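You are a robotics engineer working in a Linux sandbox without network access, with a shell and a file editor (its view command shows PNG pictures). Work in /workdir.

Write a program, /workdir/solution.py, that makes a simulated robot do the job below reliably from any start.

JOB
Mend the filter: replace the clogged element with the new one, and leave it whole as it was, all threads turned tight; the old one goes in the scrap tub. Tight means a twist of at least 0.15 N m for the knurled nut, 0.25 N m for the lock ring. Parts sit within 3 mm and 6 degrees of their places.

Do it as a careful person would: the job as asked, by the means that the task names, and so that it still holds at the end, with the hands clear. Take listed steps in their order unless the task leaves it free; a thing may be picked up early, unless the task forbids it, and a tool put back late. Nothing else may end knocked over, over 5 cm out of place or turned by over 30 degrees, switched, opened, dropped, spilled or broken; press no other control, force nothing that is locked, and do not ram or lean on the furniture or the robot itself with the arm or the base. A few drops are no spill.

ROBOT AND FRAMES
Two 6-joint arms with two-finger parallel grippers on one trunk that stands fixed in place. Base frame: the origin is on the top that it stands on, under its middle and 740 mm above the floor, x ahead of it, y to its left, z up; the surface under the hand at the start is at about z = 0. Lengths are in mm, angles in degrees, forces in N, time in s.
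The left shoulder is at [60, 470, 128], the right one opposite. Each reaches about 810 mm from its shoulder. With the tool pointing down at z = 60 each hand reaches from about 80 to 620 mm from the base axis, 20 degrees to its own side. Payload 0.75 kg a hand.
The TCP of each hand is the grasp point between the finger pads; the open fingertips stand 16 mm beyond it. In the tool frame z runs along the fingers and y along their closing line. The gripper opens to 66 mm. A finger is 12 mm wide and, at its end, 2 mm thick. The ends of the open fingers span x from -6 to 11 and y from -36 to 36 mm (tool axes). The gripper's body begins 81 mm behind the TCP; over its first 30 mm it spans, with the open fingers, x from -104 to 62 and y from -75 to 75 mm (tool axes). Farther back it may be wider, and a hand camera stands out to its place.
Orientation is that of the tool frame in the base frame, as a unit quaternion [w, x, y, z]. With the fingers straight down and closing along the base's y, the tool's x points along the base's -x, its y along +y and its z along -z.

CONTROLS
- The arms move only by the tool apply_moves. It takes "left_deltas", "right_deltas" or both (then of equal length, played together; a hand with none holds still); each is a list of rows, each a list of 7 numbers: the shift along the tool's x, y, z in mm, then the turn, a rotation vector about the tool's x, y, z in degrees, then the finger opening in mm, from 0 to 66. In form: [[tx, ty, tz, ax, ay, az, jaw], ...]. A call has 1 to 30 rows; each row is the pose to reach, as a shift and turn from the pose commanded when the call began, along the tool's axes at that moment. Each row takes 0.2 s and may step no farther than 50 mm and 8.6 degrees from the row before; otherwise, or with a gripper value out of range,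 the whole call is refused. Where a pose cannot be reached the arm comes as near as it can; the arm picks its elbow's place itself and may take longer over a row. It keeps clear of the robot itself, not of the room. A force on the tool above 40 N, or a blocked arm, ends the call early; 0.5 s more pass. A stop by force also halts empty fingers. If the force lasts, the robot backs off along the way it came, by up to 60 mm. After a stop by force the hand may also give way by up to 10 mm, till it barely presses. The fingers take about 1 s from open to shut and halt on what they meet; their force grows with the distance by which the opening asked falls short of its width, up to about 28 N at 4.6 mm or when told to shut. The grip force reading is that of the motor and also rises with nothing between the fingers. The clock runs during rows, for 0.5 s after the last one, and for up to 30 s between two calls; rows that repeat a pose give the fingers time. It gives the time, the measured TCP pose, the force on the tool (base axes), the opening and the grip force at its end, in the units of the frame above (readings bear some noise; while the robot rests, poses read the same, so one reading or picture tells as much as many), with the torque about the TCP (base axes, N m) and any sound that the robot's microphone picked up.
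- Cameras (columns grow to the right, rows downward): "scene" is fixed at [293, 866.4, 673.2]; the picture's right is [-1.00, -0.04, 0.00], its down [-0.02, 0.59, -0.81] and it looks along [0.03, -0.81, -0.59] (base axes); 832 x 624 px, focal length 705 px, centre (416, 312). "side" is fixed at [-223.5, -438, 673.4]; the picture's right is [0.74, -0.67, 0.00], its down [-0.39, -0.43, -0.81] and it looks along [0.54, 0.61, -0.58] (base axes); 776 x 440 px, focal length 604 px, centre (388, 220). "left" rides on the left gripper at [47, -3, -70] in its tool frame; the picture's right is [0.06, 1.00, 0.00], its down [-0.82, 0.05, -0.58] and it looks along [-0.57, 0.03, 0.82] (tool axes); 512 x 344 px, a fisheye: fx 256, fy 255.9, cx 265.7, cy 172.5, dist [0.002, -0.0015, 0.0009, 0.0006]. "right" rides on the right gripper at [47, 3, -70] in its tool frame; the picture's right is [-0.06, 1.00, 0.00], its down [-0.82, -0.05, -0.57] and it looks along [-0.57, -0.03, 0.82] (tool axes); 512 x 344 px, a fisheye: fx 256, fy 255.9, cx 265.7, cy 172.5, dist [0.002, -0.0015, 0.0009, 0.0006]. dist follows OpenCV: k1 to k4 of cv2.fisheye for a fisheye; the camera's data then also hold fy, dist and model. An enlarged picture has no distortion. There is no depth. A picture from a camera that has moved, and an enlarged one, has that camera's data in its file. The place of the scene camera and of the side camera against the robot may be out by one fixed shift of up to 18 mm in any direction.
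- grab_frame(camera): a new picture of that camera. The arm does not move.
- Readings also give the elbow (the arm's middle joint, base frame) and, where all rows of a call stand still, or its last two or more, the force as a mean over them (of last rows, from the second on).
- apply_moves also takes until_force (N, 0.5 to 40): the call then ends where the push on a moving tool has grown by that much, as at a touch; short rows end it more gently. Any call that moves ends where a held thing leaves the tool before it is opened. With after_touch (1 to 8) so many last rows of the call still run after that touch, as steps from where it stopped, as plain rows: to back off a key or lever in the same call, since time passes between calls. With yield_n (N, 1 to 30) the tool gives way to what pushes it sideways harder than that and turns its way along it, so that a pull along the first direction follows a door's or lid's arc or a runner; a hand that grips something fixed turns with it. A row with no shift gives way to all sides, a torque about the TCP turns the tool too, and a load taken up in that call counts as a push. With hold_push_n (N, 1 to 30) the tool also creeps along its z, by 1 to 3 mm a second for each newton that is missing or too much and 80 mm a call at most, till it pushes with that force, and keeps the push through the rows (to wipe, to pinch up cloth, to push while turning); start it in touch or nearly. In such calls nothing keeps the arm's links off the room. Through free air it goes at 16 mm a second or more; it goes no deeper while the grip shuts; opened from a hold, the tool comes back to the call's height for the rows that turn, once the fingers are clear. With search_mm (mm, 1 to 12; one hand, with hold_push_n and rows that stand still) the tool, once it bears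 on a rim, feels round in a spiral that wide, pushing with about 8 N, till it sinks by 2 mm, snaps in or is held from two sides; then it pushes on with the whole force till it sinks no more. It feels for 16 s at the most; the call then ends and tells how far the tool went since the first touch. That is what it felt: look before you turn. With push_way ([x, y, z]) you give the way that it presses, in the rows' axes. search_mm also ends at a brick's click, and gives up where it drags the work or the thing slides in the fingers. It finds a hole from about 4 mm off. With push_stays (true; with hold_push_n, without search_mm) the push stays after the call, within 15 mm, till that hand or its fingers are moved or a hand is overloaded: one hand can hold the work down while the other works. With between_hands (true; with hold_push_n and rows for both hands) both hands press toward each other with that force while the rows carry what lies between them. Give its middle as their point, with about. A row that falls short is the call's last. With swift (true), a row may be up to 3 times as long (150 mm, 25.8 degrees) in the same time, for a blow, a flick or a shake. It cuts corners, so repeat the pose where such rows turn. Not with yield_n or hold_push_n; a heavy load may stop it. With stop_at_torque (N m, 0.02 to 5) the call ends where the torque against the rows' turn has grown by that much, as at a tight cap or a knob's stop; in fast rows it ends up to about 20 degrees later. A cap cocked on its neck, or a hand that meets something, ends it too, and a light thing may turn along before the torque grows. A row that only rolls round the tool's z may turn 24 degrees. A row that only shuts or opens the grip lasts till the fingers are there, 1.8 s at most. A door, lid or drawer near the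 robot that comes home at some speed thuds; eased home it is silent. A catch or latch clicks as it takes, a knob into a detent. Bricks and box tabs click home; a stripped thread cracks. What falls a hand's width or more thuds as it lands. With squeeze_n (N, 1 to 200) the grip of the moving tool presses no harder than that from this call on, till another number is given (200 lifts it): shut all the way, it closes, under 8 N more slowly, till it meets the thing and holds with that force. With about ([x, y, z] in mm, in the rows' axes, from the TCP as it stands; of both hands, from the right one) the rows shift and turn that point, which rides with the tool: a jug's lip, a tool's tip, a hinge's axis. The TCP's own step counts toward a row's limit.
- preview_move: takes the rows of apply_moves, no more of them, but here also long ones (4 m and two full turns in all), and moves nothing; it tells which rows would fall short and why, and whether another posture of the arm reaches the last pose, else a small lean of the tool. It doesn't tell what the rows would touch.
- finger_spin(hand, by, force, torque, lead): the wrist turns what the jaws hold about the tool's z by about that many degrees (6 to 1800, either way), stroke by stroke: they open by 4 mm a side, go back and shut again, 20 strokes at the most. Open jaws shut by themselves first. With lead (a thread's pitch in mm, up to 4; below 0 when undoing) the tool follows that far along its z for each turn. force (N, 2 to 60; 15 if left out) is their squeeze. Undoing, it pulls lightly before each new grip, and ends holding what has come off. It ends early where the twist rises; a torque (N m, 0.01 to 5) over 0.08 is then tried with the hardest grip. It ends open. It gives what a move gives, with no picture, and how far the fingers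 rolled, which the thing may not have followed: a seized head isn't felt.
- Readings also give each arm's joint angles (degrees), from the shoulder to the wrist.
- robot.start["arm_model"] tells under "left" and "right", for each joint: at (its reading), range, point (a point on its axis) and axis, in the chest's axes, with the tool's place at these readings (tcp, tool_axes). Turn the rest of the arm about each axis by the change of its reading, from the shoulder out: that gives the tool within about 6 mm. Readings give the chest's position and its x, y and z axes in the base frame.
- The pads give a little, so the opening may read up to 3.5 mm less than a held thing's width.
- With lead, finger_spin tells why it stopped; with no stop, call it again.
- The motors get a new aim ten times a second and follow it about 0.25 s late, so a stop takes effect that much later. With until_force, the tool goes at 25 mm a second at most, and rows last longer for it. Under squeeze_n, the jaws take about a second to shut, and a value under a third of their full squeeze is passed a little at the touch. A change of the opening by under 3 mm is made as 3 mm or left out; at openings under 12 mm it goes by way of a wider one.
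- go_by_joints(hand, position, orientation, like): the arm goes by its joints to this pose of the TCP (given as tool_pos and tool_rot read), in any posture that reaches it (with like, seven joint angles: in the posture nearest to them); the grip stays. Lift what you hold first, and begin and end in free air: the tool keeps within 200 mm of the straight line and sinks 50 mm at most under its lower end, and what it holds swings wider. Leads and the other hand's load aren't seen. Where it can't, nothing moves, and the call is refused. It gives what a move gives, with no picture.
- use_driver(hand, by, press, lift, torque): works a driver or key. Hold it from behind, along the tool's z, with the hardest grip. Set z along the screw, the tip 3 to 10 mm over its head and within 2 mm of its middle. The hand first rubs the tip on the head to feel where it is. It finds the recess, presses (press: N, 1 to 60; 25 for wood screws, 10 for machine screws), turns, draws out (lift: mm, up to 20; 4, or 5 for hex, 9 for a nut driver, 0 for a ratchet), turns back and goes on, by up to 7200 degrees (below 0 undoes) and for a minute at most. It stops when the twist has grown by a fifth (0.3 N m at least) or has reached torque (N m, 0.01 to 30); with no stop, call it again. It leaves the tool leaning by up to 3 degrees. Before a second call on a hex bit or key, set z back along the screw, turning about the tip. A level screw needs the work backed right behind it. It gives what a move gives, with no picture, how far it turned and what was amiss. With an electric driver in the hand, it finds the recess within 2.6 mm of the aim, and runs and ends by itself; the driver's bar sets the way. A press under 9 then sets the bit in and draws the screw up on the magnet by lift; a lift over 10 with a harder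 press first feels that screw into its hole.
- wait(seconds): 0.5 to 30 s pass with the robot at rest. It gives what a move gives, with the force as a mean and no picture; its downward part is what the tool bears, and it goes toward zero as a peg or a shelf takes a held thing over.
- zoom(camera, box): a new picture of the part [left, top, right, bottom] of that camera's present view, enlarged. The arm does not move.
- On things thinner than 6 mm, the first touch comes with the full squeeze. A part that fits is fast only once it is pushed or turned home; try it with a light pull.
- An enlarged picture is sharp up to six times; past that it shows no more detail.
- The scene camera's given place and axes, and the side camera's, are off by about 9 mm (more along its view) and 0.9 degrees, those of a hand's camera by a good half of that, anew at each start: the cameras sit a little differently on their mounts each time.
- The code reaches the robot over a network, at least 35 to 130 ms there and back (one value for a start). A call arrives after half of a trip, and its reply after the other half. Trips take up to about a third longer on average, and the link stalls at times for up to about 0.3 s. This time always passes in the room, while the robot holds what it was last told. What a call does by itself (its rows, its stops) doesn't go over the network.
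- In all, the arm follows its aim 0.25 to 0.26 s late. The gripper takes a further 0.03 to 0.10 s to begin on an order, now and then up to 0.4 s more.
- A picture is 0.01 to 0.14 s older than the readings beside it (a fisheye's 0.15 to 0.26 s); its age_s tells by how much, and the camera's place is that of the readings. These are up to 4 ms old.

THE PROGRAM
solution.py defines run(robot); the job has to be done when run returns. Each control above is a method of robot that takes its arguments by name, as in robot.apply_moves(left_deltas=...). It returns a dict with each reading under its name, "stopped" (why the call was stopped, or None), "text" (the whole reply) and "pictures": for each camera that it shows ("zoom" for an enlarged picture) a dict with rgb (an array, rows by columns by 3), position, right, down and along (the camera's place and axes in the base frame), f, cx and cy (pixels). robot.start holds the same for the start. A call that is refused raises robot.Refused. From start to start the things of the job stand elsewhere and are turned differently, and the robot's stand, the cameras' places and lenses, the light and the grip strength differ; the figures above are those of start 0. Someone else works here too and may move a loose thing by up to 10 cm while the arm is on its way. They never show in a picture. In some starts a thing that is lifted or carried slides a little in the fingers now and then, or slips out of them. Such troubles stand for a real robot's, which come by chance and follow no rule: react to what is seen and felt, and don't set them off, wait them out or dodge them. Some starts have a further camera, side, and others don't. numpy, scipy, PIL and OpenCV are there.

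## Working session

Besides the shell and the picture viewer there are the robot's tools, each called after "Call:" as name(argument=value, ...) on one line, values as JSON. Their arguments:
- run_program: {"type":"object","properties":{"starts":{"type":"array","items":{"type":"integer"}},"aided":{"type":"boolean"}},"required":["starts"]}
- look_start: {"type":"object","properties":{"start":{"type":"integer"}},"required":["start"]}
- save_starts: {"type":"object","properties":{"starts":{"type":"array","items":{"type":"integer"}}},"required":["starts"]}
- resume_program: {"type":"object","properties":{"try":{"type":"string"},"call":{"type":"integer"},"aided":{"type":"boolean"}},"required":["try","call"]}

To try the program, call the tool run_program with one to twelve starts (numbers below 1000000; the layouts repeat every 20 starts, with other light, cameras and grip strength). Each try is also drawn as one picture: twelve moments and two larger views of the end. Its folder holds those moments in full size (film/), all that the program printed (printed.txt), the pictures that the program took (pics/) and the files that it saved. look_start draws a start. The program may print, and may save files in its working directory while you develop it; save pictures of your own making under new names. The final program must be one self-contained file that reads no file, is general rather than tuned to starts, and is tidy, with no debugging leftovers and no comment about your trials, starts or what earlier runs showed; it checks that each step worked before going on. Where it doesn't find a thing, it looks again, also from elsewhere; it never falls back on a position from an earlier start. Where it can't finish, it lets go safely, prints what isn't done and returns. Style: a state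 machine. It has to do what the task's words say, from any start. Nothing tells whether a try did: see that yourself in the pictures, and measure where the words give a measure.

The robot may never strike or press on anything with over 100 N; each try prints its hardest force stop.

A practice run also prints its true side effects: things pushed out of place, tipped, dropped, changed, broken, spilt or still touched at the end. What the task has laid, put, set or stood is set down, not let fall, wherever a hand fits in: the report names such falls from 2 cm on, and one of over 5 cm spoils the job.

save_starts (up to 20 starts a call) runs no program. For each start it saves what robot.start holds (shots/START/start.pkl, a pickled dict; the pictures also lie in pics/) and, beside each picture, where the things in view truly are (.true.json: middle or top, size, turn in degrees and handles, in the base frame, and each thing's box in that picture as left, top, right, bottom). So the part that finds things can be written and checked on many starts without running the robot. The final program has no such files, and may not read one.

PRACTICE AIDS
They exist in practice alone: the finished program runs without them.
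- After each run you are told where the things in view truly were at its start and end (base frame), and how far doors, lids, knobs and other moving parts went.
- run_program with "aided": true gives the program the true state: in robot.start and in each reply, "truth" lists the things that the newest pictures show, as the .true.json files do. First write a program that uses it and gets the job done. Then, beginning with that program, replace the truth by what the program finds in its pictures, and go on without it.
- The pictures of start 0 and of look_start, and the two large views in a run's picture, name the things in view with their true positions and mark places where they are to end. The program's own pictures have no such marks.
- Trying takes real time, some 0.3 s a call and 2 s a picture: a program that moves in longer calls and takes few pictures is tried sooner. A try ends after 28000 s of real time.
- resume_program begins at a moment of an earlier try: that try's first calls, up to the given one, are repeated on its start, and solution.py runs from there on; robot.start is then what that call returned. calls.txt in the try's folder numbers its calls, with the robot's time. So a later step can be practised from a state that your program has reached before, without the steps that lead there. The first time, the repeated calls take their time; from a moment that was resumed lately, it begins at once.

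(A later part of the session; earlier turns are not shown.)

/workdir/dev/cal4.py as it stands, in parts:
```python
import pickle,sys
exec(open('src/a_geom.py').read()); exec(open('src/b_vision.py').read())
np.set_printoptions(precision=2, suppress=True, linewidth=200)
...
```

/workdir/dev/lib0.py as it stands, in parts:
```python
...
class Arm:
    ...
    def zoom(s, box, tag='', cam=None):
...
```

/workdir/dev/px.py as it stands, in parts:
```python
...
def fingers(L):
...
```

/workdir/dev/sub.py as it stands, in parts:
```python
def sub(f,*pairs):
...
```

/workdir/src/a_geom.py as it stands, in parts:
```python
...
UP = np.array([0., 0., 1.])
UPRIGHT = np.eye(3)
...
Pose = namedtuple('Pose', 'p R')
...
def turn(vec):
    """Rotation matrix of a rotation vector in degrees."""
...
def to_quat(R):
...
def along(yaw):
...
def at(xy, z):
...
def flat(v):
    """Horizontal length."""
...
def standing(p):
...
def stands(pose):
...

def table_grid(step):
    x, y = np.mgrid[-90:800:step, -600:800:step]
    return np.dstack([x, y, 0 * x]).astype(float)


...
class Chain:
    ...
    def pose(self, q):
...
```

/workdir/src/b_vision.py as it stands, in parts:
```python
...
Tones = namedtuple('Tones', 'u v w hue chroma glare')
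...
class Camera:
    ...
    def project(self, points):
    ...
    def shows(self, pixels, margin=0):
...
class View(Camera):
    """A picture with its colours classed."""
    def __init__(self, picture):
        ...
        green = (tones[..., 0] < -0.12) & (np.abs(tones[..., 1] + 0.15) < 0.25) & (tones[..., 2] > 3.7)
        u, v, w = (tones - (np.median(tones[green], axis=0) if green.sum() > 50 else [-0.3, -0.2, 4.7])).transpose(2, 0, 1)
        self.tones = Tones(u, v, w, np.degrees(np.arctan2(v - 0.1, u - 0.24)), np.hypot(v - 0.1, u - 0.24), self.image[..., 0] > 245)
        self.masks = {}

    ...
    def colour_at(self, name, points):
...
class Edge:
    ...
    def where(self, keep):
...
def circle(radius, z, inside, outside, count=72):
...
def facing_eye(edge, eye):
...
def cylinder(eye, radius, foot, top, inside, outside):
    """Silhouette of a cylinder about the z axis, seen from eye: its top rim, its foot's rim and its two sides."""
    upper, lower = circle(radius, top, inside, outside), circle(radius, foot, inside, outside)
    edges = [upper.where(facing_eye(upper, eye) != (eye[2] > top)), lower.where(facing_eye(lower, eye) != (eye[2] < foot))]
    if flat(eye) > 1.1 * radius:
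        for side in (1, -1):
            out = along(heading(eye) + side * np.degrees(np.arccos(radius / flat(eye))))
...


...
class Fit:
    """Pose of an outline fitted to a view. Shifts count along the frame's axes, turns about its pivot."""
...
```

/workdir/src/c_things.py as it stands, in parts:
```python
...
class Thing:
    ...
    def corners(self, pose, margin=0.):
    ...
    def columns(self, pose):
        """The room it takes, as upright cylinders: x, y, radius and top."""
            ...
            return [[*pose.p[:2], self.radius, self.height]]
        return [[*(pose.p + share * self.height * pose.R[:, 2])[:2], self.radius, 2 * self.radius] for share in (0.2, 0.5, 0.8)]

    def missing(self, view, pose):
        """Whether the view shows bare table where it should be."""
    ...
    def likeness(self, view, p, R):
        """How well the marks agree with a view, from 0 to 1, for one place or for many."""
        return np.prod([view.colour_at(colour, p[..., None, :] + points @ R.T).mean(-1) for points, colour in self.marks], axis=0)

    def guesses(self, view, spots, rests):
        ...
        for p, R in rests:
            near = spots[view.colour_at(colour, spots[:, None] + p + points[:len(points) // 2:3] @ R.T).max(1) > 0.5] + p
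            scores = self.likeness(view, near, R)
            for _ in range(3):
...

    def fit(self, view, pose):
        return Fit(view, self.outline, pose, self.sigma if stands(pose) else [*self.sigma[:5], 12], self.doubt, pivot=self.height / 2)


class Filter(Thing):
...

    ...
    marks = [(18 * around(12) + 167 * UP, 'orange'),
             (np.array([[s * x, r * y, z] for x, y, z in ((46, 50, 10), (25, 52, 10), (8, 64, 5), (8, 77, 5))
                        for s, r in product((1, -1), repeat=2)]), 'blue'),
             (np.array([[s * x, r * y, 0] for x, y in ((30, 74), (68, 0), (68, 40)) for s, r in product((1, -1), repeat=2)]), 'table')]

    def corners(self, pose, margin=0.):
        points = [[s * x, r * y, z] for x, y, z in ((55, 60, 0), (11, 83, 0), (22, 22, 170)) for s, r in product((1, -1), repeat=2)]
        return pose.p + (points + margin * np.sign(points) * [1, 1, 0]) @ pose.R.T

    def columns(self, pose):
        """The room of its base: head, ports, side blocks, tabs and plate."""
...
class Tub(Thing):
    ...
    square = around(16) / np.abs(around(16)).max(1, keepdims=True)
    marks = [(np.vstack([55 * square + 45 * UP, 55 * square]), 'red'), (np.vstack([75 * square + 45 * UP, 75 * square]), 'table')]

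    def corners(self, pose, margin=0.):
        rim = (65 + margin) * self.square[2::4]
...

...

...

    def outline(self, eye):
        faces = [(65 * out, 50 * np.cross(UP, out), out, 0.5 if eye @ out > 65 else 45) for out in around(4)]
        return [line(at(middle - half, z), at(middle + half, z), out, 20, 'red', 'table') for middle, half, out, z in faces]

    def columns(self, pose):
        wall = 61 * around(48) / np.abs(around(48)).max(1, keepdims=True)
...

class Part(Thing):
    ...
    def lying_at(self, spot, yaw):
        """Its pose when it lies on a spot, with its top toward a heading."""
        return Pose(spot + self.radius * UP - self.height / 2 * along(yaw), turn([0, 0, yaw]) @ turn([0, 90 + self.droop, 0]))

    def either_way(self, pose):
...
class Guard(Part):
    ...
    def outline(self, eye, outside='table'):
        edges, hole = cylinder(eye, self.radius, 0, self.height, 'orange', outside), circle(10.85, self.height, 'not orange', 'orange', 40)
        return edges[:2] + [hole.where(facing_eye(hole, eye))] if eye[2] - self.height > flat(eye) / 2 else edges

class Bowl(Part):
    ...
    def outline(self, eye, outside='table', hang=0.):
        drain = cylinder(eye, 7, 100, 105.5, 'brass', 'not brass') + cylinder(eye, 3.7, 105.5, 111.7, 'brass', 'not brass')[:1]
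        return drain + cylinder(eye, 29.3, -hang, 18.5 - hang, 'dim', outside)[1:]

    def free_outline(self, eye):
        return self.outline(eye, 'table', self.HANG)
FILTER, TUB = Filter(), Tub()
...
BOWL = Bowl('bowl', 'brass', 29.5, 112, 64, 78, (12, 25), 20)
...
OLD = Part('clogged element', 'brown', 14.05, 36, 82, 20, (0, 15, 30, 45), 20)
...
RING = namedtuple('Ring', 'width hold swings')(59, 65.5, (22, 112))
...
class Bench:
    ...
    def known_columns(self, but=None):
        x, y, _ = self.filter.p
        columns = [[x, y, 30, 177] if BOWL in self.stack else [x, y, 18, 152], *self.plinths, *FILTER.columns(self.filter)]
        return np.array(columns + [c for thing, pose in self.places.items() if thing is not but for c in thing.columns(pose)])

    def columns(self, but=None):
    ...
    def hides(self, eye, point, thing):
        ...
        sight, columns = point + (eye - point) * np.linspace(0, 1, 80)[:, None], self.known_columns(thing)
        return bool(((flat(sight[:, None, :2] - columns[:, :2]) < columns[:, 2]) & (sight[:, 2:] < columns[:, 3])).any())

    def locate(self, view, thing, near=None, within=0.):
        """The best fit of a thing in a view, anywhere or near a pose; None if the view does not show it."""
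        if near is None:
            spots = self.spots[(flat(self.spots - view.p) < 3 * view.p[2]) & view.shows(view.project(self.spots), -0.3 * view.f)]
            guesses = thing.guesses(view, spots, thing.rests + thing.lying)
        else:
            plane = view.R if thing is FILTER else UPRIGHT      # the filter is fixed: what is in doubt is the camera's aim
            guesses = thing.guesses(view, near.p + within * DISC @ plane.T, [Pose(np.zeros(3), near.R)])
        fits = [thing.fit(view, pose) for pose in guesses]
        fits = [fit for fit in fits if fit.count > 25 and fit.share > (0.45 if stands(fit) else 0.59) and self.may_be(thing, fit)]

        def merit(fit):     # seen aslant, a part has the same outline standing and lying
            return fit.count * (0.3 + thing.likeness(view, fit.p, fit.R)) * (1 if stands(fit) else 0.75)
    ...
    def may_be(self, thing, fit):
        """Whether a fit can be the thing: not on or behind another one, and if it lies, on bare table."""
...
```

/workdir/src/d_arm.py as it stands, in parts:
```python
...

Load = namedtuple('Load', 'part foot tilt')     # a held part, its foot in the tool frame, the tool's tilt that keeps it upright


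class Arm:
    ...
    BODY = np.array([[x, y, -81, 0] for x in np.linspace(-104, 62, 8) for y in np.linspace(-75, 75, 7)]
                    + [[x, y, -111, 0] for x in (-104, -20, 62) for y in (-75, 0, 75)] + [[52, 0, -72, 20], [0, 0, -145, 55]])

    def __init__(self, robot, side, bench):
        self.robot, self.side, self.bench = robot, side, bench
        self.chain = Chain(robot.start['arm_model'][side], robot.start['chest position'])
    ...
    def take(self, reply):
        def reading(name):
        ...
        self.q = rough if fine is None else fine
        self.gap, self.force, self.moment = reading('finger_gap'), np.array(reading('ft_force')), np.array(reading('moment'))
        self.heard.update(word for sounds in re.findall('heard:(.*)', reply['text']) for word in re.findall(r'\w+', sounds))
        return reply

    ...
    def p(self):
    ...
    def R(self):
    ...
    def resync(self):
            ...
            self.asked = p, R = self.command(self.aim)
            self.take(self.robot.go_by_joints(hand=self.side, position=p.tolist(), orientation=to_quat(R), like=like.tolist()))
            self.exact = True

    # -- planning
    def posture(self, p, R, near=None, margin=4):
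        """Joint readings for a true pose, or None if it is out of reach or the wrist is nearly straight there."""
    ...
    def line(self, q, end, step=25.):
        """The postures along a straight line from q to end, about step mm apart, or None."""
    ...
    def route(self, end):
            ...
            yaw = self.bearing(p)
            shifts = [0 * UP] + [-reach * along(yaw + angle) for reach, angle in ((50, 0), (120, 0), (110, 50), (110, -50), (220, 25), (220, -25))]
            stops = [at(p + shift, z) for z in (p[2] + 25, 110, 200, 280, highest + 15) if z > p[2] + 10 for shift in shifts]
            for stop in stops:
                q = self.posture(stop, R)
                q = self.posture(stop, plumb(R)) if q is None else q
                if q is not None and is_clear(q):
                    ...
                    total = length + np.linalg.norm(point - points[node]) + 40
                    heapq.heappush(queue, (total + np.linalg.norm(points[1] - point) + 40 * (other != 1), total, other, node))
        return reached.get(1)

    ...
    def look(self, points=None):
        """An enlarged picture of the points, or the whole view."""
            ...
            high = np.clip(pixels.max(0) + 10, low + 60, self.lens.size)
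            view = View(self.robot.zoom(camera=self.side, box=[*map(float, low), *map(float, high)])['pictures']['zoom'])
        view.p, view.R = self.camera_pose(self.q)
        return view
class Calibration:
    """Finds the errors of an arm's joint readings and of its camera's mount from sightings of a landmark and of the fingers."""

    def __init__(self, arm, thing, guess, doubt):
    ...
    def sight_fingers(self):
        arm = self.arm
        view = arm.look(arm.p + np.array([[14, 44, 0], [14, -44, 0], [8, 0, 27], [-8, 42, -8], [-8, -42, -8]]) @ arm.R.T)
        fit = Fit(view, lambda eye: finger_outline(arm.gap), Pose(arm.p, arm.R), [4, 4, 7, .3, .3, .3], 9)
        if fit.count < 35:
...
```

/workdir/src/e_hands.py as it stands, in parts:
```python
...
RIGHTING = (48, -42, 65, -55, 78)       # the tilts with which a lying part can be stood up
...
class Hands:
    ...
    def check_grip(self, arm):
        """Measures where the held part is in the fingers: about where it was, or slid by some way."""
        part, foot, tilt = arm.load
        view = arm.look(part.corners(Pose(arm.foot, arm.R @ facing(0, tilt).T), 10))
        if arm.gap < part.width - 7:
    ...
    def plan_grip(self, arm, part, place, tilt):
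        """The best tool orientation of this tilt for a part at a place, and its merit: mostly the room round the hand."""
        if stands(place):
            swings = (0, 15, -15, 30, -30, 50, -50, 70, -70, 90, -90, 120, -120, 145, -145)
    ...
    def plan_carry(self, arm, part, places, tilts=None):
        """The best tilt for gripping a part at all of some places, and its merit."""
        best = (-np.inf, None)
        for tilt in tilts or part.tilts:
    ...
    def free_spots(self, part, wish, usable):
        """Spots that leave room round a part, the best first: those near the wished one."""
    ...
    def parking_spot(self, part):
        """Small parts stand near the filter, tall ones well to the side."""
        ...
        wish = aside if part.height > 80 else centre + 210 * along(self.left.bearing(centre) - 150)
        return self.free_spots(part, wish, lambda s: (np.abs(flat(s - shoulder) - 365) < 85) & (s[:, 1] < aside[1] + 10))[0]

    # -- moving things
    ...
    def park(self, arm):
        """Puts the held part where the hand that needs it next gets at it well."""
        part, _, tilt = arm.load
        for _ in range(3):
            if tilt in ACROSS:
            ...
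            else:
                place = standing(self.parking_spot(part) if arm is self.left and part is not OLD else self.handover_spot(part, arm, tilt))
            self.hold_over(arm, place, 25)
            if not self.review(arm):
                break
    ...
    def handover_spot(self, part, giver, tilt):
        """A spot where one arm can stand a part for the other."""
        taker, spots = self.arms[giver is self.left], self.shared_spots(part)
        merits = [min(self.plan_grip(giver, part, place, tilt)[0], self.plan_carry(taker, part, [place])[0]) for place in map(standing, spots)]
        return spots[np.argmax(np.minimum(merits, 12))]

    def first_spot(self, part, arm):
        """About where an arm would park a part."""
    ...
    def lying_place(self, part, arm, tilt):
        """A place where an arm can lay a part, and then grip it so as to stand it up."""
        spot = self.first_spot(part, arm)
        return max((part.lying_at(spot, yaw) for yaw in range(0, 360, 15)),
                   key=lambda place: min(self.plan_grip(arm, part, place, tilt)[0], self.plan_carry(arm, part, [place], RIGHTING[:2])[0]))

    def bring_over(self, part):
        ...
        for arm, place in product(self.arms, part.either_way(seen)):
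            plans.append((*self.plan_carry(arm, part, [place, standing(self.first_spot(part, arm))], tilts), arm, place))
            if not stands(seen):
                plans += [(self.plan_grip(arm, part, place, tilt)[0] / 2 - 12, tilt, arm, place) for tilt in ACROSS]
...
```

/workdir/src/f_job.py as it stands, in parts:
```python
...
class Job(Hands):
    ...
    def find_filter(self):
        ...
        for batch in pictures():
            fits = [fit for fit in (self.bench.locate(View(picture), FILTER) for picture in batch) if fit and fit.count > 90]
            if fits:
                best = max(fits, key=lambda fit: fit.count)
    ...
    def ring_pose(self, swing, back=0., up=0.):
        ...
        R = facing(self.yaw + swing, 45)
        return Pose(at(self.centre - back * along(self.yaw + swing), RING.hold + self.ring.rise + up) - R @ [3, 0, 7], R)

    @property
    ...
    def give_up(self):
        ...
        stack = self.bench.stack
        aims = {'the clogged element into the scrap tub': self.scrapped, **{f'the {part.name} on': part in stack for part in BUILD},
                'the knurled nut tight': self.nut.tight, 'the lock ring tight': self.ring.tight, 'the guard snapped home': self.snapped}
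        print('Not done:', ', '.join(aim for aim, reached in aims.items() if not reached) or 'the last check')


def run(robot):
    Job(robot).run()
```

```bash
cd /workdir && cp -r src bak/src_036 && python3 - <<'E'
import sys; sys.path.insert(0,'dev')
from sub import sub
sub('src/b_vision.py',
"""        u, v, w = (tones - (np.median(tones[green], axis=0) if green.sum() > 50 else [-0.3, -0.2, 4.7])).transpose(2, 0, 1)
        self.tones = Tones(u, v, w, np.degrees(np.arctan2(v - 0.1, u - 0.24)), np.hypot(v - 0.1, u - 0.24), self.image[..., 0] > 245)
""",
"""        table = np.median(tones[green], axis=0) if green.sum() > 50 else [-0.3, -0.2, 4.7]
        u, v, w = (tones - table).transpose(2, 0, 1)
        hue, chroma = np.degrees(np.arctan2(v - 0.1, u - 0.24)), np.hypot(v - 0.1, u - 0.24)
        self.tones = Tones(u, v, w, hue, chroma, self.image[..., 0] > 245)
""",
"""    edges = [upper.where(facing_eye(upper, eye) != (eye[2] > top)), lower.where(facing_eye(lower, eye) != (eye[2] < foot))]
""",
"""    edges = [upper.where(facing_eye(upper, eye) != (eye[2] > top)),
             lower.where(facing_eye(lower, eye) != (eye[2] < foot))]
""")
sub('src/c_things.py',
"""        return [[*(pose.p + share * self.height * pose.R[:, 2])[:2], self.radius, 2 * self.radius] for share in (0.2, 0.5, 0.8)]
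""",
"""        return [[*(pose.p + share * self.height * pose.R[:, 2])[:2], self.radius, 2 * self.radius]
                for share in (0.2, 0.5, 0.8)]
""",
"""        return np.prod([view.colour_at(colour, p[..., None, :] + points @ R.T).mean(-1) for points, colour in self.marks], axis=0)
""",
"""        shares = [view.colour_at(colour, p[..., None, :] + points @ R.T).mean(-1) for points, colour in self.marks]
        return np.prod(shares, axis=0)
""",
"""            near = spots[view.colour_at(colour, spots[:, None] + p + points[:len(points) // 2:3] @ R.T).max(1) > 0.5] + p
""",
"""            probes = spots[:, None] + p + points[:len(points) // 2:3] @ R.T
            near = spots[view.colour_at(colour, probes).max(1) > 0.5] + p
""",
"""        return Fit(view, self.outline, pose, self.sigma if stands(pose) else [*self.sigma[:5], 12], self.doubt, pivot=self.height / 2)
""",
"""        sigma = self.sigma if stands(pose) else [*self.sigma[:5], 12]
        return Fit(view, self.outline, pose, sigma, self.doubt, pivot=self.height / 2)
""",
"""             (np.array([[s * x, r * y, z] for x, y, z in ((46, 50, 10), (25, 52, 10), (8, 64, 5), (8, 77, 5))
                        for s, r in product((1, -1), repeat=2)]), 'blue'),
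             (np.array([[s * x, r * y, 0] for x, y in ((30, 74), (68, 0), (68, 40)) for s, r in product((1, -1), repeat=2)]), 'table')]
""",
"""             (mirrored((46, 50, 10), (25, 52, 10), (8, 64, 5), (8, 77, 5)), 'blue'),
             (mirrored((30, 74, 0), (68, 0, 0), (68, 40, 0)), 'table')]
""",
"""        points = [[s * x, r * y, z] for x, y, z in ((55, 60, 0), (11, 83, 0), (22, 22, 170)) for s, r in product((1, -1), repeat=2)]
""",
"""        points = mirrored((55, 60, 0), (11, 83, 0), (22, 22, 170))
""",
"""    marks = [(np.vstack([55 * square + 45 * UP, 55 * square]), 'red'), (np.vstack([75 * square + 45 * UP, 75 * square]), 'table')]
""",
"""    marks = [(np.vstack([55 * square + 45 * UP, 55 * square]), 'red'),
             (np.vstack([75 * square + 45 * UP, 75 * square]), 'table')]
""",
"""        return [line(at(middle - half, z), at(middle + half, z), out, 20, 'red', 'table') for middle, half, out, z in faces]
""",
"""        return [line(at(middle - half, z), at(middle + half, z), out, 20, 'red', 'table')
                for middle, half, out, z in faces]
""",
"""        return Pose(spot + self.radius * UP - self.height / 2 * along(yaw), turn([0, 0, yaw]) @ turn([0, 90 + self.droop, 0]))
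""",
"""        foot = spot + self.radius * UP - self.height / 2 * along(yaw)
        return Pose(foot, turn([0, 0, yaw]) @ turn([0, 90 + self.droop, 0]))
""",
"""        edges, hole = cylinder(eye, self.radius, 0, self.height, 'orange', outside), circle(10.85, self.height, 'not orange', 'orange', 40)
""",
"""        edges = cylinder(eye, self.radius, 0, self.height, 'orange', outside)
        hole = circle(10.85, self.height, 'not orange', 'orange', 40)
""",
"""        drain = cylinder(eye, 7, 100, 105.5, 'brass', 'not brass') + cylinder(eye, 3.7, 105.5, 111.7, 'brass', 'not brass')[:1]
        return drain + cylinder(eye, 29.3, -hang, 18.5 - hang, 'dim', outside)[1:]
""",
"""        drain = cylinder(eye, 7, 100, 105.5, 'brass', 'not brass')
        spout = cylinder(eye, 3.7, 105.5, 111.7, 'brass', 'not brass')[:1]
        return drain + spout + cylinder(eye, 29.3, -hang, 18.5 - hang, 'dim', outside)[1:]
""",
"""        columns = [[x, y, 30, 177] if BOWL in self.stack else [x, y, 18, 152], *self.plinths, *FILTER.columns(self.filter)]
        return np.array(columns + [c for thing, pose in self.places.items() if thing is not but for c in thing.columns(pose)])
""",
"""        stack = [x, y, 30, 177] if BOWL in self.stack else [x, y, 18, 152]
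        loose = [column for thing, pose in self.places.items() if thing is not but for column in thing.columns(pose)]
        return np.array([stack, *self.plinths, *FILTER.columns(self.filter), *loose])
""",
"""        return bool(((flat(sight[:, None, :2] - columns[:, :2]) < columns[:, 2]) & (sight[:, 2:] < columns[:, 3])).any())
""",
"""        inside = (flat(sight[:, None, :2] - columns[:, :2]) < columns[:, 2]) & (sight[:, 2:] < columns[:, 3])
        return bool(inside.any())
""",
"""            spots = self.spots[(flat(self.spots - view.p) < 3 * view.p[2]) & view.shows(view.project(self.spots), -0.3 * view.f)]
            guesses = thing.guesses(view, spots, thing.rests + thing.lying)
""",
"""            in_view = (flat(self.spots - view.p) < 3 * view.p[2]) & view.shows(view.project(self.spots), -0.3 * view.f)
            guesses = thing.guesses(view, self.spots[in_view], thing.rests + thing.lying)
""",
"""            plane = view.R if thing is FILTER else UPRIGHT      # the filter is fixed: what is in doubt is the camera's aim
""",
"""            plane = view.R if thing is FILTER else UPRIGHT      # the filter is fixed: only the camera's aim is in doubt
""",
"""        fits = [fit for fit in fits if fit.count > 25 and fit.share > (0.45 if stands(fit) else 0.59) and self.may_be(thing, fit)]
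""",
"""        fits = [fit for fit in fits
                if fit.count > 25 and fit.share > (0.45 if stands(fit) else 0.59) and self.may_be(thing, fit)]
""")
sub('src/a_geom.py',
"""def table_grid(step):
""",
'''def mirrored(*points):
    """The points with their mirror images in x and y."""
    return np.array([[s * x, r * y, z] for x, y, z in points for s, r in product((1, -1), repeat=2)])


def table_grid(step):
''')
sub('src/d_arm.py',
"""Load = namedtuple('Load', 'part foot tilt')     # a held part, its foot in the tool frame, the tool's tilt that keeps it upright
""",
"""# A held part, its foot in the tool frame, and the tool's tilt that keeps it upright.
Load = namedtuple('Load', 'part foot tilt')
""",
"""                    + [[x, y, -111, 0] for x in (-104, -20, 62) for y in (-75, 0, 75)] + [[52, 0, -72, 20], [0, 0, -145, 55]])
""",
"""                    + [[x, y, -111, 0] for x in (-104, -20, 62) for y in (-75, 0, 75)]
                    + [[52, 0, -72, 20], [0, 0, -145, 55]])
""",
"""        self.gap, self.force, self.moment = reading('finger_gap'), np.array(reading('ft_force')), np.array(reading('moment'))
        self.heard.update(word for sounds in re.findall('heard:(.*)', reply['text']) for word in re.findall(r'\\w+', sounds))
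""",
"""        self.gap = reading('finger_gap')
        self.force, self.moment = np.array(reading('ft_force')), np.array(reading('moment'))
        for sounds in re.findall('heard:(.*)', reply['text']):
            self.heard.update(re.findall(r'\\w+', sounds))
""",
"""            self.take(self.robot.go_by_joints(hand=self.side, position=p.tolist(), orientation=to_quat(R), like=like.tolist()))
""",
"""            self.take(self.robot.go_by_joints(hand=self.side, position=p.tolist(), orientation=to_quat(R),
                                              like=like.tolist()))
""",
"""            shifts = [0 * UP] + [-reach * along(yaw + angle) for reach, angle in ((50, 0), (120, 0), (110, 50), (110, -50), (220, 25), (220, -25))]
            stops = [at(p + shift, z) for z in (p[2] + 25, 110, 200, 280, highest + 15) if z > p[2] + 10 for shift in shifts]
            for stop in stops:
                q = self.posture(stop, R)
""",
"""            heights = [z for z in (p[2] + 25, 110, 200, 280, highest + 15) if z > p[2] + 10]
            for z, (back, angle) in product(heights, self.DETOURS):
                stop = at(p - back * along(yaw + angle), z)
                q = self.posture(stop, R)
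""",
"""    def __init__(self, robot, side, bench):
""",
"""    DETOURS = ((0, 0), (50, 0), (120, 0), (110, 50), (110, -50), (220, 25), (220, -25))     # mm back, degrees aside

    def __init__(self, robot, side, bench):
""",
"""[0, 0, -145, 55]])

    DETOURS""", """[0, 0, -145, 55]])
    DETOURS""",
"""                    heapq.heappush(queue, (total + np.linalg.norm(points[1] - point) + 40 * (other != 1), total, other, node))
""",
"""                    estimate = total + np.linalg.norm(points[1] - point) + 40 * (other != 1)
                    heapq.heappush(queue, (estimate, total, other, node))
""",
"""            view = View(self.robot.zoom(camera=self.side, box=[*map(float, low), *map(float, high)])['pictures']['zoom'])
""",
"""            box = [*map(float, low), *map(float, high)]
            view = View(self.robot.zoom(camera=self.side, box=box)['pictures']['zoom'])
""",
'''    """Finds the errors of an arm's joint readings and of its camera's mount from sightings of a landmark and of the fingers."""
''',
'''    """Finds the errors of an arm's joint readings and camera mount from sightings of a landmark and of the fingers."""
''',
"""        view = arm.look(arm.p + np.array([[14, 44, 0], [14, -44, 0], [8, 0, 27], [-8, 42, -8], [-8, -42, -8]]) @ arm.R.T)
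""",
"""        bounds = np.array([[14, 44, 0], [14, -44, 0], [8, 0, 27], [-8, 42, -8], [-8, -42, -8]])
        view = arm.look(arm.p + bounds @ arm.R.T)
""")
sub('src/e_hands.py',
"""        part, foot, tilt = arm.load
        view = arm.look(part.corners(Pose(arm.foot""",
"""        part, _, tilt = arm.load
        view = arm.look(part.corners(Pose(arm.foot""",
'''        """The best tool orientation of this tilt for a part at a place, and its merit: mostly the room round the hand."""
''',
'''        """The merit, mostly room round the hand, of the best orientation of this tilt for a grip; and that one."""
''',
'''        """The best tilt for gripping a part at all of some places, and its merit."""
''',
'''        """The merit of the best tilt for gripping a part at all of some places, and that tilt."""
''',
"""        return self.free_spots(part, wish, lambda s: (np.abs(flat(s - shoulder) - 365) < 85) & (s[:, 1] < aside[1] + 10))[0]
""",
"""
        def usable(spots):
            return (np.abs(flat(spots - shoulder) - 365) < 85) & (spots[:, 1] < aside[1] + 10)

        return self.free_spots(part, wish, usable)[0]
""",
"""            else:
                place = standing(self.parking_spot(part) if arm is self.left and part is not OLD else self.handover_spot(part, arm, tilt))
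""",
"""            elif arm is self.left and part is not OLD:
                place = standing(self.parking_spot(part))
            else:
                place = standing(self.handover_spot(part, arm, tilt))
""",
"""        merits = [min(self.plan_grip(giver, part, place, tilt)[0], self.plan_carry(taker, part, [place])[0]) for place in map(standing, spots)]
""",
"""        merits = [min(self.plan_grip(giver, part, place, tilt)[0], self.plan_carry(taker, part, [place])[0])
                  for place in map(standing, spots)]
""",
"""        spot = self.first_spot(part, arm)
        return max((part.lying_at(spot, yaw) for yaw in range(0, 360, 15)),
                   key=lambda place: min(self.plan_grip(arm, part, place, tilt)[0], self.plan_carry(arm, part, [place], RIGHTING[:2])[0]))
""",
"""        def merit(place):
            return min(self.plan_grip(arm, part, place, tilt)[0], self.plan_carry(arm, part, [place], RIGHTING[:2])[0])

        spot = self.first_spot(part, arm)
        return max((part.lying_at(spot, yaw) for yaw in range(0, 360, 15)), key=merit)
""",
"""            plans.append((*self.plan_carry(arm, part, [place, standing(self.first_spot(part, arm))], tilts), arm, place))
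""",
"""            places = [place, standing(self.first_spot(part, arm))]
            plans.append((*self.plan_carry(arm, part, places, tilts), arm, place))
""")
sub('src/f_job.py',
"""            fits = [fit for fit in (self.bench.locate(View(picture), FILTER) for picture in batch) if fit and fit.count > 90]
""",
"""            fits = [self.bench.locate(View(picture), FILTER) for picture in batch]
            fits = [fit for fit in fits if fit and fit.count > 90]
""",
"""        return Pose(at(self.centre - back * along(self.yaw + swing), RING.hold + self.ring.rise + up) - R @ [3, 0, 7], R)
""",
"""        pads = at(self.centre - back * along(self.yaw + swing), RING.hold + self.ring.rise + up)
        return Pose(pads - R @ [3, 0, 7], R)
""",
"""        aims = {'the clogged element into the scrap tub': self.scrapped, **{f'the {part.name} on': part in stack for part in BUILD},
                'the knurled nut tight': self.nut.tight, 'the lock ring tight': self.ring.tight, 'the guard snapped home': self.snapped}
""",
"""        aims = {'the clogged element into the scrap tub': self.scrapped,
                **{f'the {part.name} on': part in stack for part in BUILD},
                'the knurled nut tight': self.nut.tight,
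                'the lock ring tight': self.ring.tight,
                'the guard snapped home': self.snapped}
""")
E
cat src/*.py > solution.py && python3 dev/lint.py && python3 -c "import solution" && awk 'length>120' solution.py; diff <(cat bak/src_036/*.py) solution.py | grep -c '^[<>]'; ls bak/src_036
```

```text
1872 lines; longest 120 ; over 120: 0 ; over 130: 0
141
a_geom.py
b_vision.py
c_things.py
d_arm.py
e_hands.py
f_job.py
```

Call:
run_program(starts=[112,113,114,115,116,117,118,119,120,121,122,123])

```text
start 112: the program ran to its end; ended at 1567 s after 875 calls; force stops 0; side effects: none; picture: runs/037_start112/film.png
truly, at the start (base frame, mm): swirl vane middle [270.0, 100.0, 76.0], turned -90.0 degrees; new element middle [370.0, 173.0, 18.0], turned 83.0 degrees; clear filter bowl middle [270.0, 100.0, 120.0], turned -90.0 degrees; knurled nut middle [270.0, 100.0, 145.0], turned -90.0 degrees; lock ring middle [270.0, 100.0, 64.0], turned -90.0 degrees; bowl guard middle [270.0, 100.0, 121.0], turned -90.0 degrees; clogged element middle [270.0, 100.0, 100.0], turned -90.0 degrees; scrap tub top [201.0, -57.0, 4.0], turned 154.0 degrees; leaflet middle [566.0, 185.0, 133.0], turned -75.0 degrees; scrap tub middle [201.0, -57.0, 23.0], turned 154.0 degrees; air hose parcel middle [620.0, -430.0, 45.0], turned -85.0 degrees
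truly, at the end (base frame, mm): swirl vane middle [270.0, 100.0, 76.0], turned -90.0 degrees; new element middle [270.0, 99.0, 100.0], turned 81.0 degrees; end seal middle [270.0, 99.0, 122.0], turned -82.0 degrees; baffle disc middle [270.0, 99.0, 133.0], turned -86.0 degrees; clear filter bowl middle [270.0, 100.0, 120.0], turned -92.0 degrees; knurled nut middle [270.0, 100.0, 145.0], turned 102.0 degrees; lock ring middle [270.0, 100.0, 64.0], turned -23.0 degrees; bowl guard middle [270.0, 100.0, 121.0], turned -90.0 degrees; clogged element middle [200.0, -59.0, 22.0], turned -103.0 degrees; scrap tub top [201.0, -57.0, 4.0], turned 154.0 degrees; leaflet middle [566.0, 185.0, 133.0], turned -75.0 degrees; air hose parcel middle [620.0, -430.0, 45.0], turned -85.0 degrees
The filter is mended.

start 113: the program ran to its end; ended at 1513 s after 869 calls; force stops 0; side effects: none; picture: runs/037_start113/film.png
truly, at the start (base frame, mm): swirl vane middle [270.0, 150.0, 76.0], turned -90.0 degrees; new element middle [135.0, 49.0, 18.0], turned 116.0 degrees; baffle disc middle [270.0, 150.0, 133.0], turned -90.0 degrees; clear filter bowl middle [270.0, 150.0, 120.0], turned -90.0 degrees; knurled nut middle [270.0, 150.0, 145.0], turned -90.0 degrees; lock ring middle [270.0, 150.0, 64.0], turned -90.0 degrees; bowl guard middle [270.0, 150.0, 121.0], turned -90.0 degrees; clogged element middle [270.0, 150.0, 100.0], turned -90.0 degrees; scrap tub top [300.0, -180.0, 4.0], turned -90.0 degrees; scrap tub middle [300.0, -180.0, 23.0], turned -90.0 degrees; leaflet middle [550.0, 267.0, 133.0], turned -88.0 degrees
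truly, at the end (base frame, mm): swirl vane middle [270.0, 150.0, 76.0], turned -90.0 degrees; new element middle [270.0, 149.0, 100.0], turned 141.0 degrees; end seal middle [270.0, 149.0, 122.0], turned -87.0 degrees; baffle disc middle [270.0, 149.0, 133.0], turned -89.0 degrees; clear filter bowl middle [270.0, 150.0, 120.0], turned -90.0 degrees; knurled nut middle [270.0, 150.0, 145.0], turned 115.0 degrees; lock ring middle [270.0, 150.0, 64.0], turned -28.0 degrees; bowl guard middle [270.0, 150.0, 121.0], turned -90.0 degrees; clogged element middle [301.0, -179.0, 22.0], turned -117.0 degrees; scrap tub top [300.0, -180.0, 4.0], turned -90.0 degrees; leaflet middle [550.0, 267.0, 133.0], turned -88.0 degrees; scrap tub middle [300.0, -180.0, 23.0], turned -90.0 degrees; air hose parcel middle [620.0, -380.0, 45.0], turned -85.0 degrees
The filter is mended.

start 114: the program ran to its end; ended at 1556 s after 896 calls; force stops 0; side effects: none; picture: runs/037_start114/film.png
truly, at the start (base frame, mm): swirl vane middle [270.0, 100.0, 76.0], turned -90.0 degrees; new element middle [329.0, -30.0, 18.0], turned 122.0 degrees; baffle disc middle [270.0, 100.0, 133.0], turned -90.0 degrees; clear filter bowl middle [270.0, 100.0, 120.0], turned -90.0 degrees; knurled nut middle [270.0, 100.0, 145.0], turned -90.0 degrees; lock ring middle [270.0, 100.0, 64.0], turned -90.0 degrees; bowl guard middle [270.0, 100.0, 121.0], turned -90.0 degrees; clogged element middle [270.0, 100.0, 100.0], turned -90.0 degrees; scrap tub top [183.0, -118.0, 4.0], turned 142.0 degrees; scrap tub middle [183.0, -118.0, 23.0], turned 142.0 degrees; leaflet middle [597.0, 28.0, 133.0], turned -110.0 degrees
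truly, at the end (base frame, mm): swirl vane middle [270.0, 100.0, 76.0], turned -90.0 degrees; new element middle [270.0, 99.0, 100.0], turned 123.0 degrees; end seal middle [270.0, 99.0, 122.0], turned -82.0 degrees; baffle disc middle [270.0, 99.0, 133.0], turned -84.0 degrees; clear filter bowl middle [270.0, 100.0, 120.0], turned -90.0 degrees; knurled nut middle [270.0, 100.0, 145.0], turned 98.0 degrees; lock ring middle [270.0, 100.0, 64.0], turned -17.0 degrees; bowl guard middle [270.0, 100.0, 121.0], turned -92.0 degrees; clogged element middle [182.0, -119.0, 22.0], turned -107.0 degrees; scrap tub top [183.0, -118.0, 4.0], turned 142.0 degrees; air hose parcel middle [620.0, -430.0, 45.0], turned -85.0 degrees; scrap tub middle [183.0, -118.0, 23.0], turned 142.0 degrees
The filter is mended.

start 115: the program ran to its end; ended at 1609 s after 929 calls; force stops 0; side effects: none; picture: runs/037_start115/film.png
truly, at the start (base frame, mm): swirl vane middle [320.0, 150.0, 76.0], turned -90.0 degrees; new element middle [486.0, 180.0, 18.0], turned -153.0 degrees; end seal middle [320.0, 150.0, 122.0], turned -90.0 degrees; baffle disc middle [320.0, 150.0, 133.0], turned -90.0 degrees; clear filter bowl middle [320.0, 150.0, 120.0], turned -90.0 degrees; knurled nut middle [320.0, 150.0, 145.0], turned -90.0 degrees; lock ring middle [320.0, 150.0, 64.0], turned -90.0 degrees; bowl guard middle [320.0, 150.0, 121.0], turned -90.0 degrees; clogged element middle [320.0, 150.0, 100.0], turned -90.0 degrees; scrap tub top [350.0, -180.0, 4.0], turned -90.0 degrees; leaflet middle [625.0, 76.0, 133.0], turned -91.0 degrees; scrap tub middle [350.0, -180.0, 23.0], turned -90.0 degrees
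truly, at the end (base frame, mm): swirl vane middle [320.0, 150.0, 76.0], turned -90.0 degrees; new element middle [320.0, 150.0, 100.0], turned 177.0 degrees; end seal middle [321.0, 150.0, 122.0], turned -90.0 degrees; baffle disc middle [320.0, 150.0, 133.0], turned -90.0 degrees; clear filter bowl middle [320.0, 150.0, 120.0], turned -90.0 degrees; knurled nut middle [320.0, 150.0, 145.0], turned 129.0 degrees; lock ring middle [320.0, 150.0, 64.0], turned -66.0 degrees; bowl guard middle [320.0, 150.0, 121.0], turned -90.0 degrees; clogged element middle [350.0, -179.0, 22.0], turned -141.0 degrees; scrap tub top [350.0, -180.0, 4.0], turned -90.0 degrees; scrap tub middle [350.0, -180.0, 23.0], turned -90.0 degrees
The filter is mended.

start 116: the program ran to its end; ended at 1565 s after 894 calls; force stops 0; side effects: none; picture: runs/037_start116/film.png
truly, at the start (base frame, mm): swirl vane middle [320.0, 150.0, 76.0], turned -90.0 degrees; new element middle [240.0, 38.0, 18.0], turned -169.0 degrees; end seal middle [320.0, 150.0, 122.0], turned -90.0 degrees; baffle disc middle [320.0, 150.0, 133.0], turned -90.0 degrees; clear filter bowl middle [320.0, 150.0, 120.0], turned -90.0 degrees; knurled nut middle [320.0, 150.0, 145.0], turned -90.0 degrees; lock ring middle [320.0, 150.0, 64.0], turned -90.0 degrees; bowl guard middle [320.0, 150.0, 121.0], turned -90.0 degrees; clogged element middle [320.0, 150.0, 100.0], turned -90.0 degrees; scrap tub top [329.0, -103.0, 4.0], turned -135.0 degrees; leaflet middle [609.0, 274.0, 133.0], turned -88.0 degrees
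truly, at the end (base frame, mm): swirl vane middle [320.0, 150.0, 76.0], turned -90.0 degrees; new element middle [321.0, 150.0, 100.0], turned -154.0 degrees; end seal middle [320.0, 150.0, 122.0], turned -88.0 degrees; baffle disc middle [321.0, 150.0, 133.0], turned -90.0 degrees; clear filter bowl middle [320.0, 150.0, 120.0], turned -88.0 degrees; knurled nut middle [320.0, 150.0, 145.0], turned 105.0 degrees; lock ring middle [320.0, 150.0, 64.0], turned -25.0 degrees; bowl guard middle [320.0, 150.0, 121.0], turned -89.0 degrees; clogged element middle [329.0, -101.0, 22.0], turned -141.0 degrees; scrap tub top [329.0, -103.0, 4.0], turned -135.0 degrees; leaflet middle [609.0, 274.0, 133.0], turned -88.0 degrees; scrap tub middle [329.0, -103.0, 23.0], turned -135.0 degrees
The filter is mended.

start 117: the program ran to its end; ended at 1525 s after 882 calls; force stops 0; side effects: none; picture: runs/037_start117/film.png
truly, at the start (base frame, mm): swirl vane middle [320.0, 150.0, 76.0], turned -90.0 degrees; new element middle [431.0, 98.0, 18.0], turned 100.0 degrees; baffle disc middle [320.0, 150.0, 133.0], turned -90.0 degrees; clear filter bowl middle [320.0, 150.0, 120.0], turned -90.0 degrees; knurled nut middle [320.0, 150.0, 145.0], turned -90.0 degrees; lock ring middle [320.0, 150.0, 64.0], turned -90.0 degrees; bowl guard middle [320.0, 150.0, 121.0], turned -90.0 degrees; clogged element middle [320.0, 150.0, 100.0], turned -90.0 degrees; scrap tub top [350.0, -180.0, 4.0], turned -90.0 degrees; scrap tub middle [350.0, -180.0, 23.0], turned -90.0 degrees
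truly, at the end (base frame, mm): swirl vane middle [320.0, 150.0, 76.0], turned -90.0 degrees; new element middle [320.0, 150.0, 100.0], turned 95.0 degrees; end seal middle [320.0, 149.0, 122.0], turned -87.0 degrees; baffle disc middle [320.0, 149.0, 133.0], turned -90.0 degrees; clear filter bowl middle [320.0, 150.0, 120.0], turned -88.0 degrees; knurled nut middle [320.0, 150.0, 145.0], turned 102.0 degrees; lock ring middle [320.0, 150.0, 64.0], turned -16.0 degrees; bowl guard middle [320.0, 150.0, 121.0], turned -90.0 degrees; clogged element middle [351.0, -178.0, 22.0], turned -150.0 degrees; scrap tub top [350.0, -180.0, 4.0], turned -90.0 degrees; scrap tub middle [350.0, -180.0, 23.0], turned -90.0 degrees; leaflet middle [643.0, 261.0, 133.0], turned -81.0 degrees
The filter is mended.

start 118: the program ran to its end; ended at 1542 s after 866 calls; force stops 0; side effects: none; picture: runs/037_start118/film.png
truly, at the start (base frame, mm): swirl vane middle [270.0, 100.0, 76.0], turned -90.0 degrees; new element middle [130.0, 49.0, 18.0], turned -108.0 degrees; clear filter bowl middle [270.0, 100.0, 120.0], turned -90.0 degrees; knurled nut middle [270.0, 100.0, 145.0], turned -90.0 degrees; lock ring middle [270.0, 100.0, 64.0], turned -90.0 degrees; bowl guard middle [270.0, 100.0, 121.0], turned -90.0 degrees; clogged element middle [270.0, 100.0, 100.0], turned -90.0 degrees; scrap tub top [317.0, -119.0, 4.0], turned 74.0 degrees; scrap tub middle [317.0, -119.0, 23.0], turned 74.0 degrees; leaflet middle [613.0, 43.0, 133.0], turned -86.0 degrees
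truly, at the end (base frame, mm): swirl vane middle [270.0, 100.0, 76.0], turned -89.0 degrees; new element middle [270.0, 100.0, 100.0], turned -86.0 degrees; end seal middle [270.0, 99.0, 122.0], turned -81.0 degrees; baffle disc middle [270.0, 100.0, 133.0], turned -86.0 degrees; clear filter bowl middle [270.0, 100.0, 120.0], turned -91.0 degrees; knurled nut middle [270.0, 100.0, 145.0], turned 109.0 degrees; lock ring middle [270.0, 100.0, 64.0], turned -29.0 degrees; bowl guard middle [270.0, 100.0, 121.0], turned -92.0 degrees; clogged element middle [318.0, -118.0, 22.0], turned 177.0 degrees; scrap tub top [317.0, -119.0, 4.0], turned 74.0 degrees; scrap tub middle [317.0, -119.0, 23.0], turned 74.0 degrees; air hose parcel middle [620.0, -430.0, 45.0], turned -85.0 degrees
The filter is mended.

start 119: the program ran to its end; ended at 1506 s after 877 calls; force stops 0; side effects: none; picture: runs/037_start119/film.png
truly, at the start (base frame, mm): swirl vane middle [320.0, 50.0, 76.0], turned -90.0 degrees; new element middle [424.0, -18.0, 18.0], turned -178.0 degrees; clear filter bowl middle [320.0, 50.0, 120.0], turned -90.0 degrees; knurled nut middle [320.0, 50.0, 145.0], turned -90.0 degrees; lock ring middle [320.0, 50.0, 64.0], turned -90.0 degrees; bowl guard middle [320.0, 50.0, 121.0], turned -90.0 degrees; clogged element middle [320.0, 50.0, 100.0], turned -90.0 degrees; scrap tub top [216.0, -83.0, 4.0], turned -179.0 degrees; scrap tub middle [216.0, -83.0, 23.0], turned -179.0 degrees; leaflet middle [624.0, 33.0, 133.0], turned -98.0 degrees
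truly, at the end (base frame, mm): swirl vane middle [320.0, 51.0, 76.0], turned -90.0 degrees; new element middle [320.0, 50.0, 100.0], turned -127.0 degrees; end seal middle [320.0, 50.0, 122.0], turned -80.0 degrees; baffle disc middle [320.0, 50.0, 133.0], turned -90.0 degrees; clear filter bowl middle [320.0, 50.0, 120.0], turned -91.0 degrees; knurled nut middle [320.0, 50.0, 145.0], turned 97.0 degrees; lock ring middle [320.0, 50.0, 64.0], turned -19.0 degrees; bowl guard middle [320.0, 50.0, 121.0], turned -90.0 degrees; clogged element middle [216.0, -85.0, 22.0], turned -119.0 degrees; scrap tub top [216.0, -83.0, 4.0], turned -179.0 degrees; scrap tub middle [216.0, -83.0, 23.0], turned -179.0 degrees
The filter is mended.

start 120: the program ran to its end; ended at 1509 s after 871 calls; force stops 0; side effects: none; picture: runs/037_start120/film.png
truly, at the start (base frame, mm): swirl vane middle [320.0, 150.0, 76.0], turned -90.0 degrees; new element middle [428.0, -16.0, 18.0], turned 24.0 degrees; end seal middle [320.0, 150.0, 122.0], turned -90.0 degrees; baffle disc middle [320.0, 150.0, 133.0], turned -90.0 degrees; clear filter bowl middle [320.0, 150.0, 120.0], turned -90.0 degrees; knurled nut middle [320.0, 150.0, 145.0], turned -90.0 degrees; lock ring middle [320.0, 150.0, 64.0], turned -90.0 degrees; bowl guard middle [320.0, 150.0, 121.0], turned -90.0 degrees; clogged element middle [320.0, 150.0, 100.0], turned -90.0 degrees; scrap tub top [350.0, -180.0, 4.0], turned -90.0 degrees; scrap tub middle [350.0, -180.0, 23.0], turned -90.0 degrees; leaflet middle [584.0, 282.0, 133.0], turned -106.0 degrees
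truly, at the end (base frame, mm): swirl vane middle [320.0, 150.0, 76.0], turned -90.0 degrees; new element middle [320.0, 151.0, 100.0], turned 18.0 degrees; end seal middle [320.0, 150.0, 122.0], turned -86.0 degrees; baffle disc middle [320.0, 150.0, 133.0], turned -77.0 degrees; clear filter bowl middle [320.0, 149.0, 120.0], turned -87.0 degrees; knurled nut middle [320.0, 150.0, 145.0], turned 105.0 degrees; lock ring middle [320.0, 150.0, 64.0], turned -31.0 degrees; bowl guard middle [320.0, 150.0, 121.0], turned -87.0 degrees; clogged element middle [349.0, -180.0, 22.0], turned -138.0 degrees; scrap tub top [350.0, -180.0, 4.0], turned -90.0 degrees; scrap tub middle [350.0, -180.0, 23.0], turned -90.0 degrees; leaflet middle [584.0, 282.0, 133.0], turned -106.0 degrees
The filter is mended.

start 121: the program ran to its end; ended at 1664 s after 979 calls; force stops 0; side effects: none; picture: runs/037_start121/film.png
truly, at the start (base frame, mm): swirl vane middle [320.0, 150.0, 76.0], turned -90.0 degrees; new element middle [502.0, 22.0, 18.0], turned -47.0 degrees; end seal middle [320.0, 150.0, 122.0], turned -90.0 degrees; baffle disc middle [320.0, 150.0, 133.0], turned -90.0 degrees; clear filter bowl middle [320.0, 150.0, 120.0], turned -90.0 degrees; knurled nut middle [320.0, 150.0, 145.0], turned -90.0 degrees; lock ring middle [320.0, 150.0, 64.0], turned -90.0 degrees; bowl guard middle [320.0, 150.0, 121.0], turned -90.0 degrees; clogged element middle [320.0, 150.0, 100.0], turned -90.0 degrees; scrap tub top [263.0, -40.0, 4.0], turned -78.0 degrees; leaflet middle [648.0, 140.0, 133.0], turned -90.0 degrees
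truly, at the end (base frame, mm): swirl vane middle [320.0, 149.0, 76.0], turned -90.0 degrees; new element middle [320.0, 149.0, 100.0], turned -57.0 degrees; end seal middle [320.0, 150.0, 122.0], turned -89.0 degrees; baffle disc middle [321.0, 150.0, 133.0], turned -90.0 degrees; clear filter bowl middle [320.0, 149.0, 120.0], turned -51.0 degrees; knurled nut middle [320.0, 150.0, 145.0], turned 102.0 degrees; lock ring middle [320.0, 150.0, 64.0], turned -1.0 degrees; bowl guard middle [320.0, 150.0, 121.0], turned -89.0 degrees; clogged element middle [263.0, -38.0, 22.0], turned -106.0 degrees; scrap tub top [263.0, -40.0, 4.0], turned -78.0 degrees
Setback in put_on: stopped in row 8 (left hand): the held thing left the tool; the commanded pose is now the measured one
The filter is mended.

start 122: the program ran to its end; ended at 1664 s after 964 calls; force stops 0; side effects: none; picture: runs/037_start122/film.png
truly, at the start (base frame, mm): swirl vane middle [320.0, 50.0, 76.0], turned -90.0 degrees; new element middle [342.0, -95.0, 18.0], turned -78.0 degrees; end seal middle [320.0, 50.0, 122.0], turned -90.0 degrees; baffle disc middle [320.0, 50.0, 133.0], turned -90.0 degrees; clear filter bowl middle [320.0, 50.0, 120.0], turned -90.0 degrees; knurled nut middle [320.0, 50.0, 145.0], turned -90.0 degrees; lock ring middle [320.0, 50.0, 64.0], turned -90.0 degrees; bowl guard middle [320.0, 50.0, 121.0], turned -90.0 degrees; clogged element middle [320.0, 50.0, 100.0], turned -90.0 degrees; scrap tub top [212.0, -105.0, 4.0], turned 136.0 degrees; scrap tub middle [212.0, -105.0, 23.0], turned 136.0 degrees; leaflet middle [534.0, -73.0, 133.0], turned -91.0 degrees
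truly, at the end (base frame, mm): swirl vane middle [320.0, 50.0, 76.0], turned -90.0 degrees; new element middle [320.0, 50.0, 100.0], turned -22.0 degrees; end seal middle [320.0, 49.0, 122.0], turned -88.0 degrees; baffle disc middle [320.0, 50.0, 133.0], turned -76.0 degrees; clear filter bowl middle [320.0, 50.0, 120.0], turned -91.0 degrees; lock ring middle [320.0, 50.0, 64.0], turned -17.0 degrees; bowl guard middle [320.0, 50.0, 121.0], turned -91.0 degrees; clogged element middle [214.0, -107.0, 22.0], turned -64.0 degrees; scrap tub top [212.0, -105.0, 4.0], turned 136.0 degrees; scrap tub middle [212.0, -105.0, 23.0], turned 136.0 degrees
The filter is mended.

start 123: the program ran to its end; ended at 1475 s after 875 calls; force stops 0; side effects: none; picture: runs/037_start123/film.png
truly, at the start (base frame, mm): swirl vane middle [270.0, 100.0, 76.0], turned -90.0 degrees; new element middle [158.0, 20.0, 18.0], turned 154.0 degrees; end seal middle [270.0, 100.0, 122.0], turned -90.0 degrees; baffle disc middle [270.0, 100.0, 133.0], turned -90.0 degrees; clear filter bowl middle [270.0, 100.0, 120.0], turned -90.0 degrees; knurled nut middle [270.0, 100.0, 145.0], turned -90.0 degrees; lock ring middle [270.0, 100.0, 64.0], turned -90.0 degrees; bowl guard middle [270.0, 100.0, 121.0], turned -90.0 degrees; clogged element middle [270.0, 100.0, 100.0], turned -90.0 degrees; scrap tub top [290.0, -96.0, 4.0], turned -95.0 degrees; scrap tub middle [290.0, -96.0, 23.0], turned -95.0 degrees; leaflet middle [561.0, 122.0, 133.0], turned -70.0 degrees
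truly, at the end (base frame, mm): swirl vane middle [270.0, 100.0, 76.0], turned -90.0 degrees; new element middle [270.0, 100.0, 100.0], turned 179.0 degrees; end seal middle [270.0, 100.0, 122.0], turned -76.0 degrees; baffle disc middle [270.0, 101.0, 133.0], turned -35.0 degrees; clear filter bowl middle [270.0, 99.0, 120.0], turned -94.0 degrees; knurled nut middle [270.0, 100.0, 145.0], turned 96.0 degrees; lock ring middle [270.0, 100.0, 64.0], turned -19.0 degrees; bowl guard middle [270.0, 100.0, 121.0], turned -91.0 degrees; clogged element middle [291.0, -99.0, 22.0], turned -77.0 degrees; scrap tub top [290.0, -96.0, 4.0], turned -95.0 degrees; air hose parcel middle [620.0, -430.0, 45.0], turned -85.0 degrees; scrap tub middle [290.0, -96.0, 23.0], turned -95.0 degrees; leaflet middle [561.0, 122.0, 133.0], turned -70.0 degrees
The filter is mended.
```

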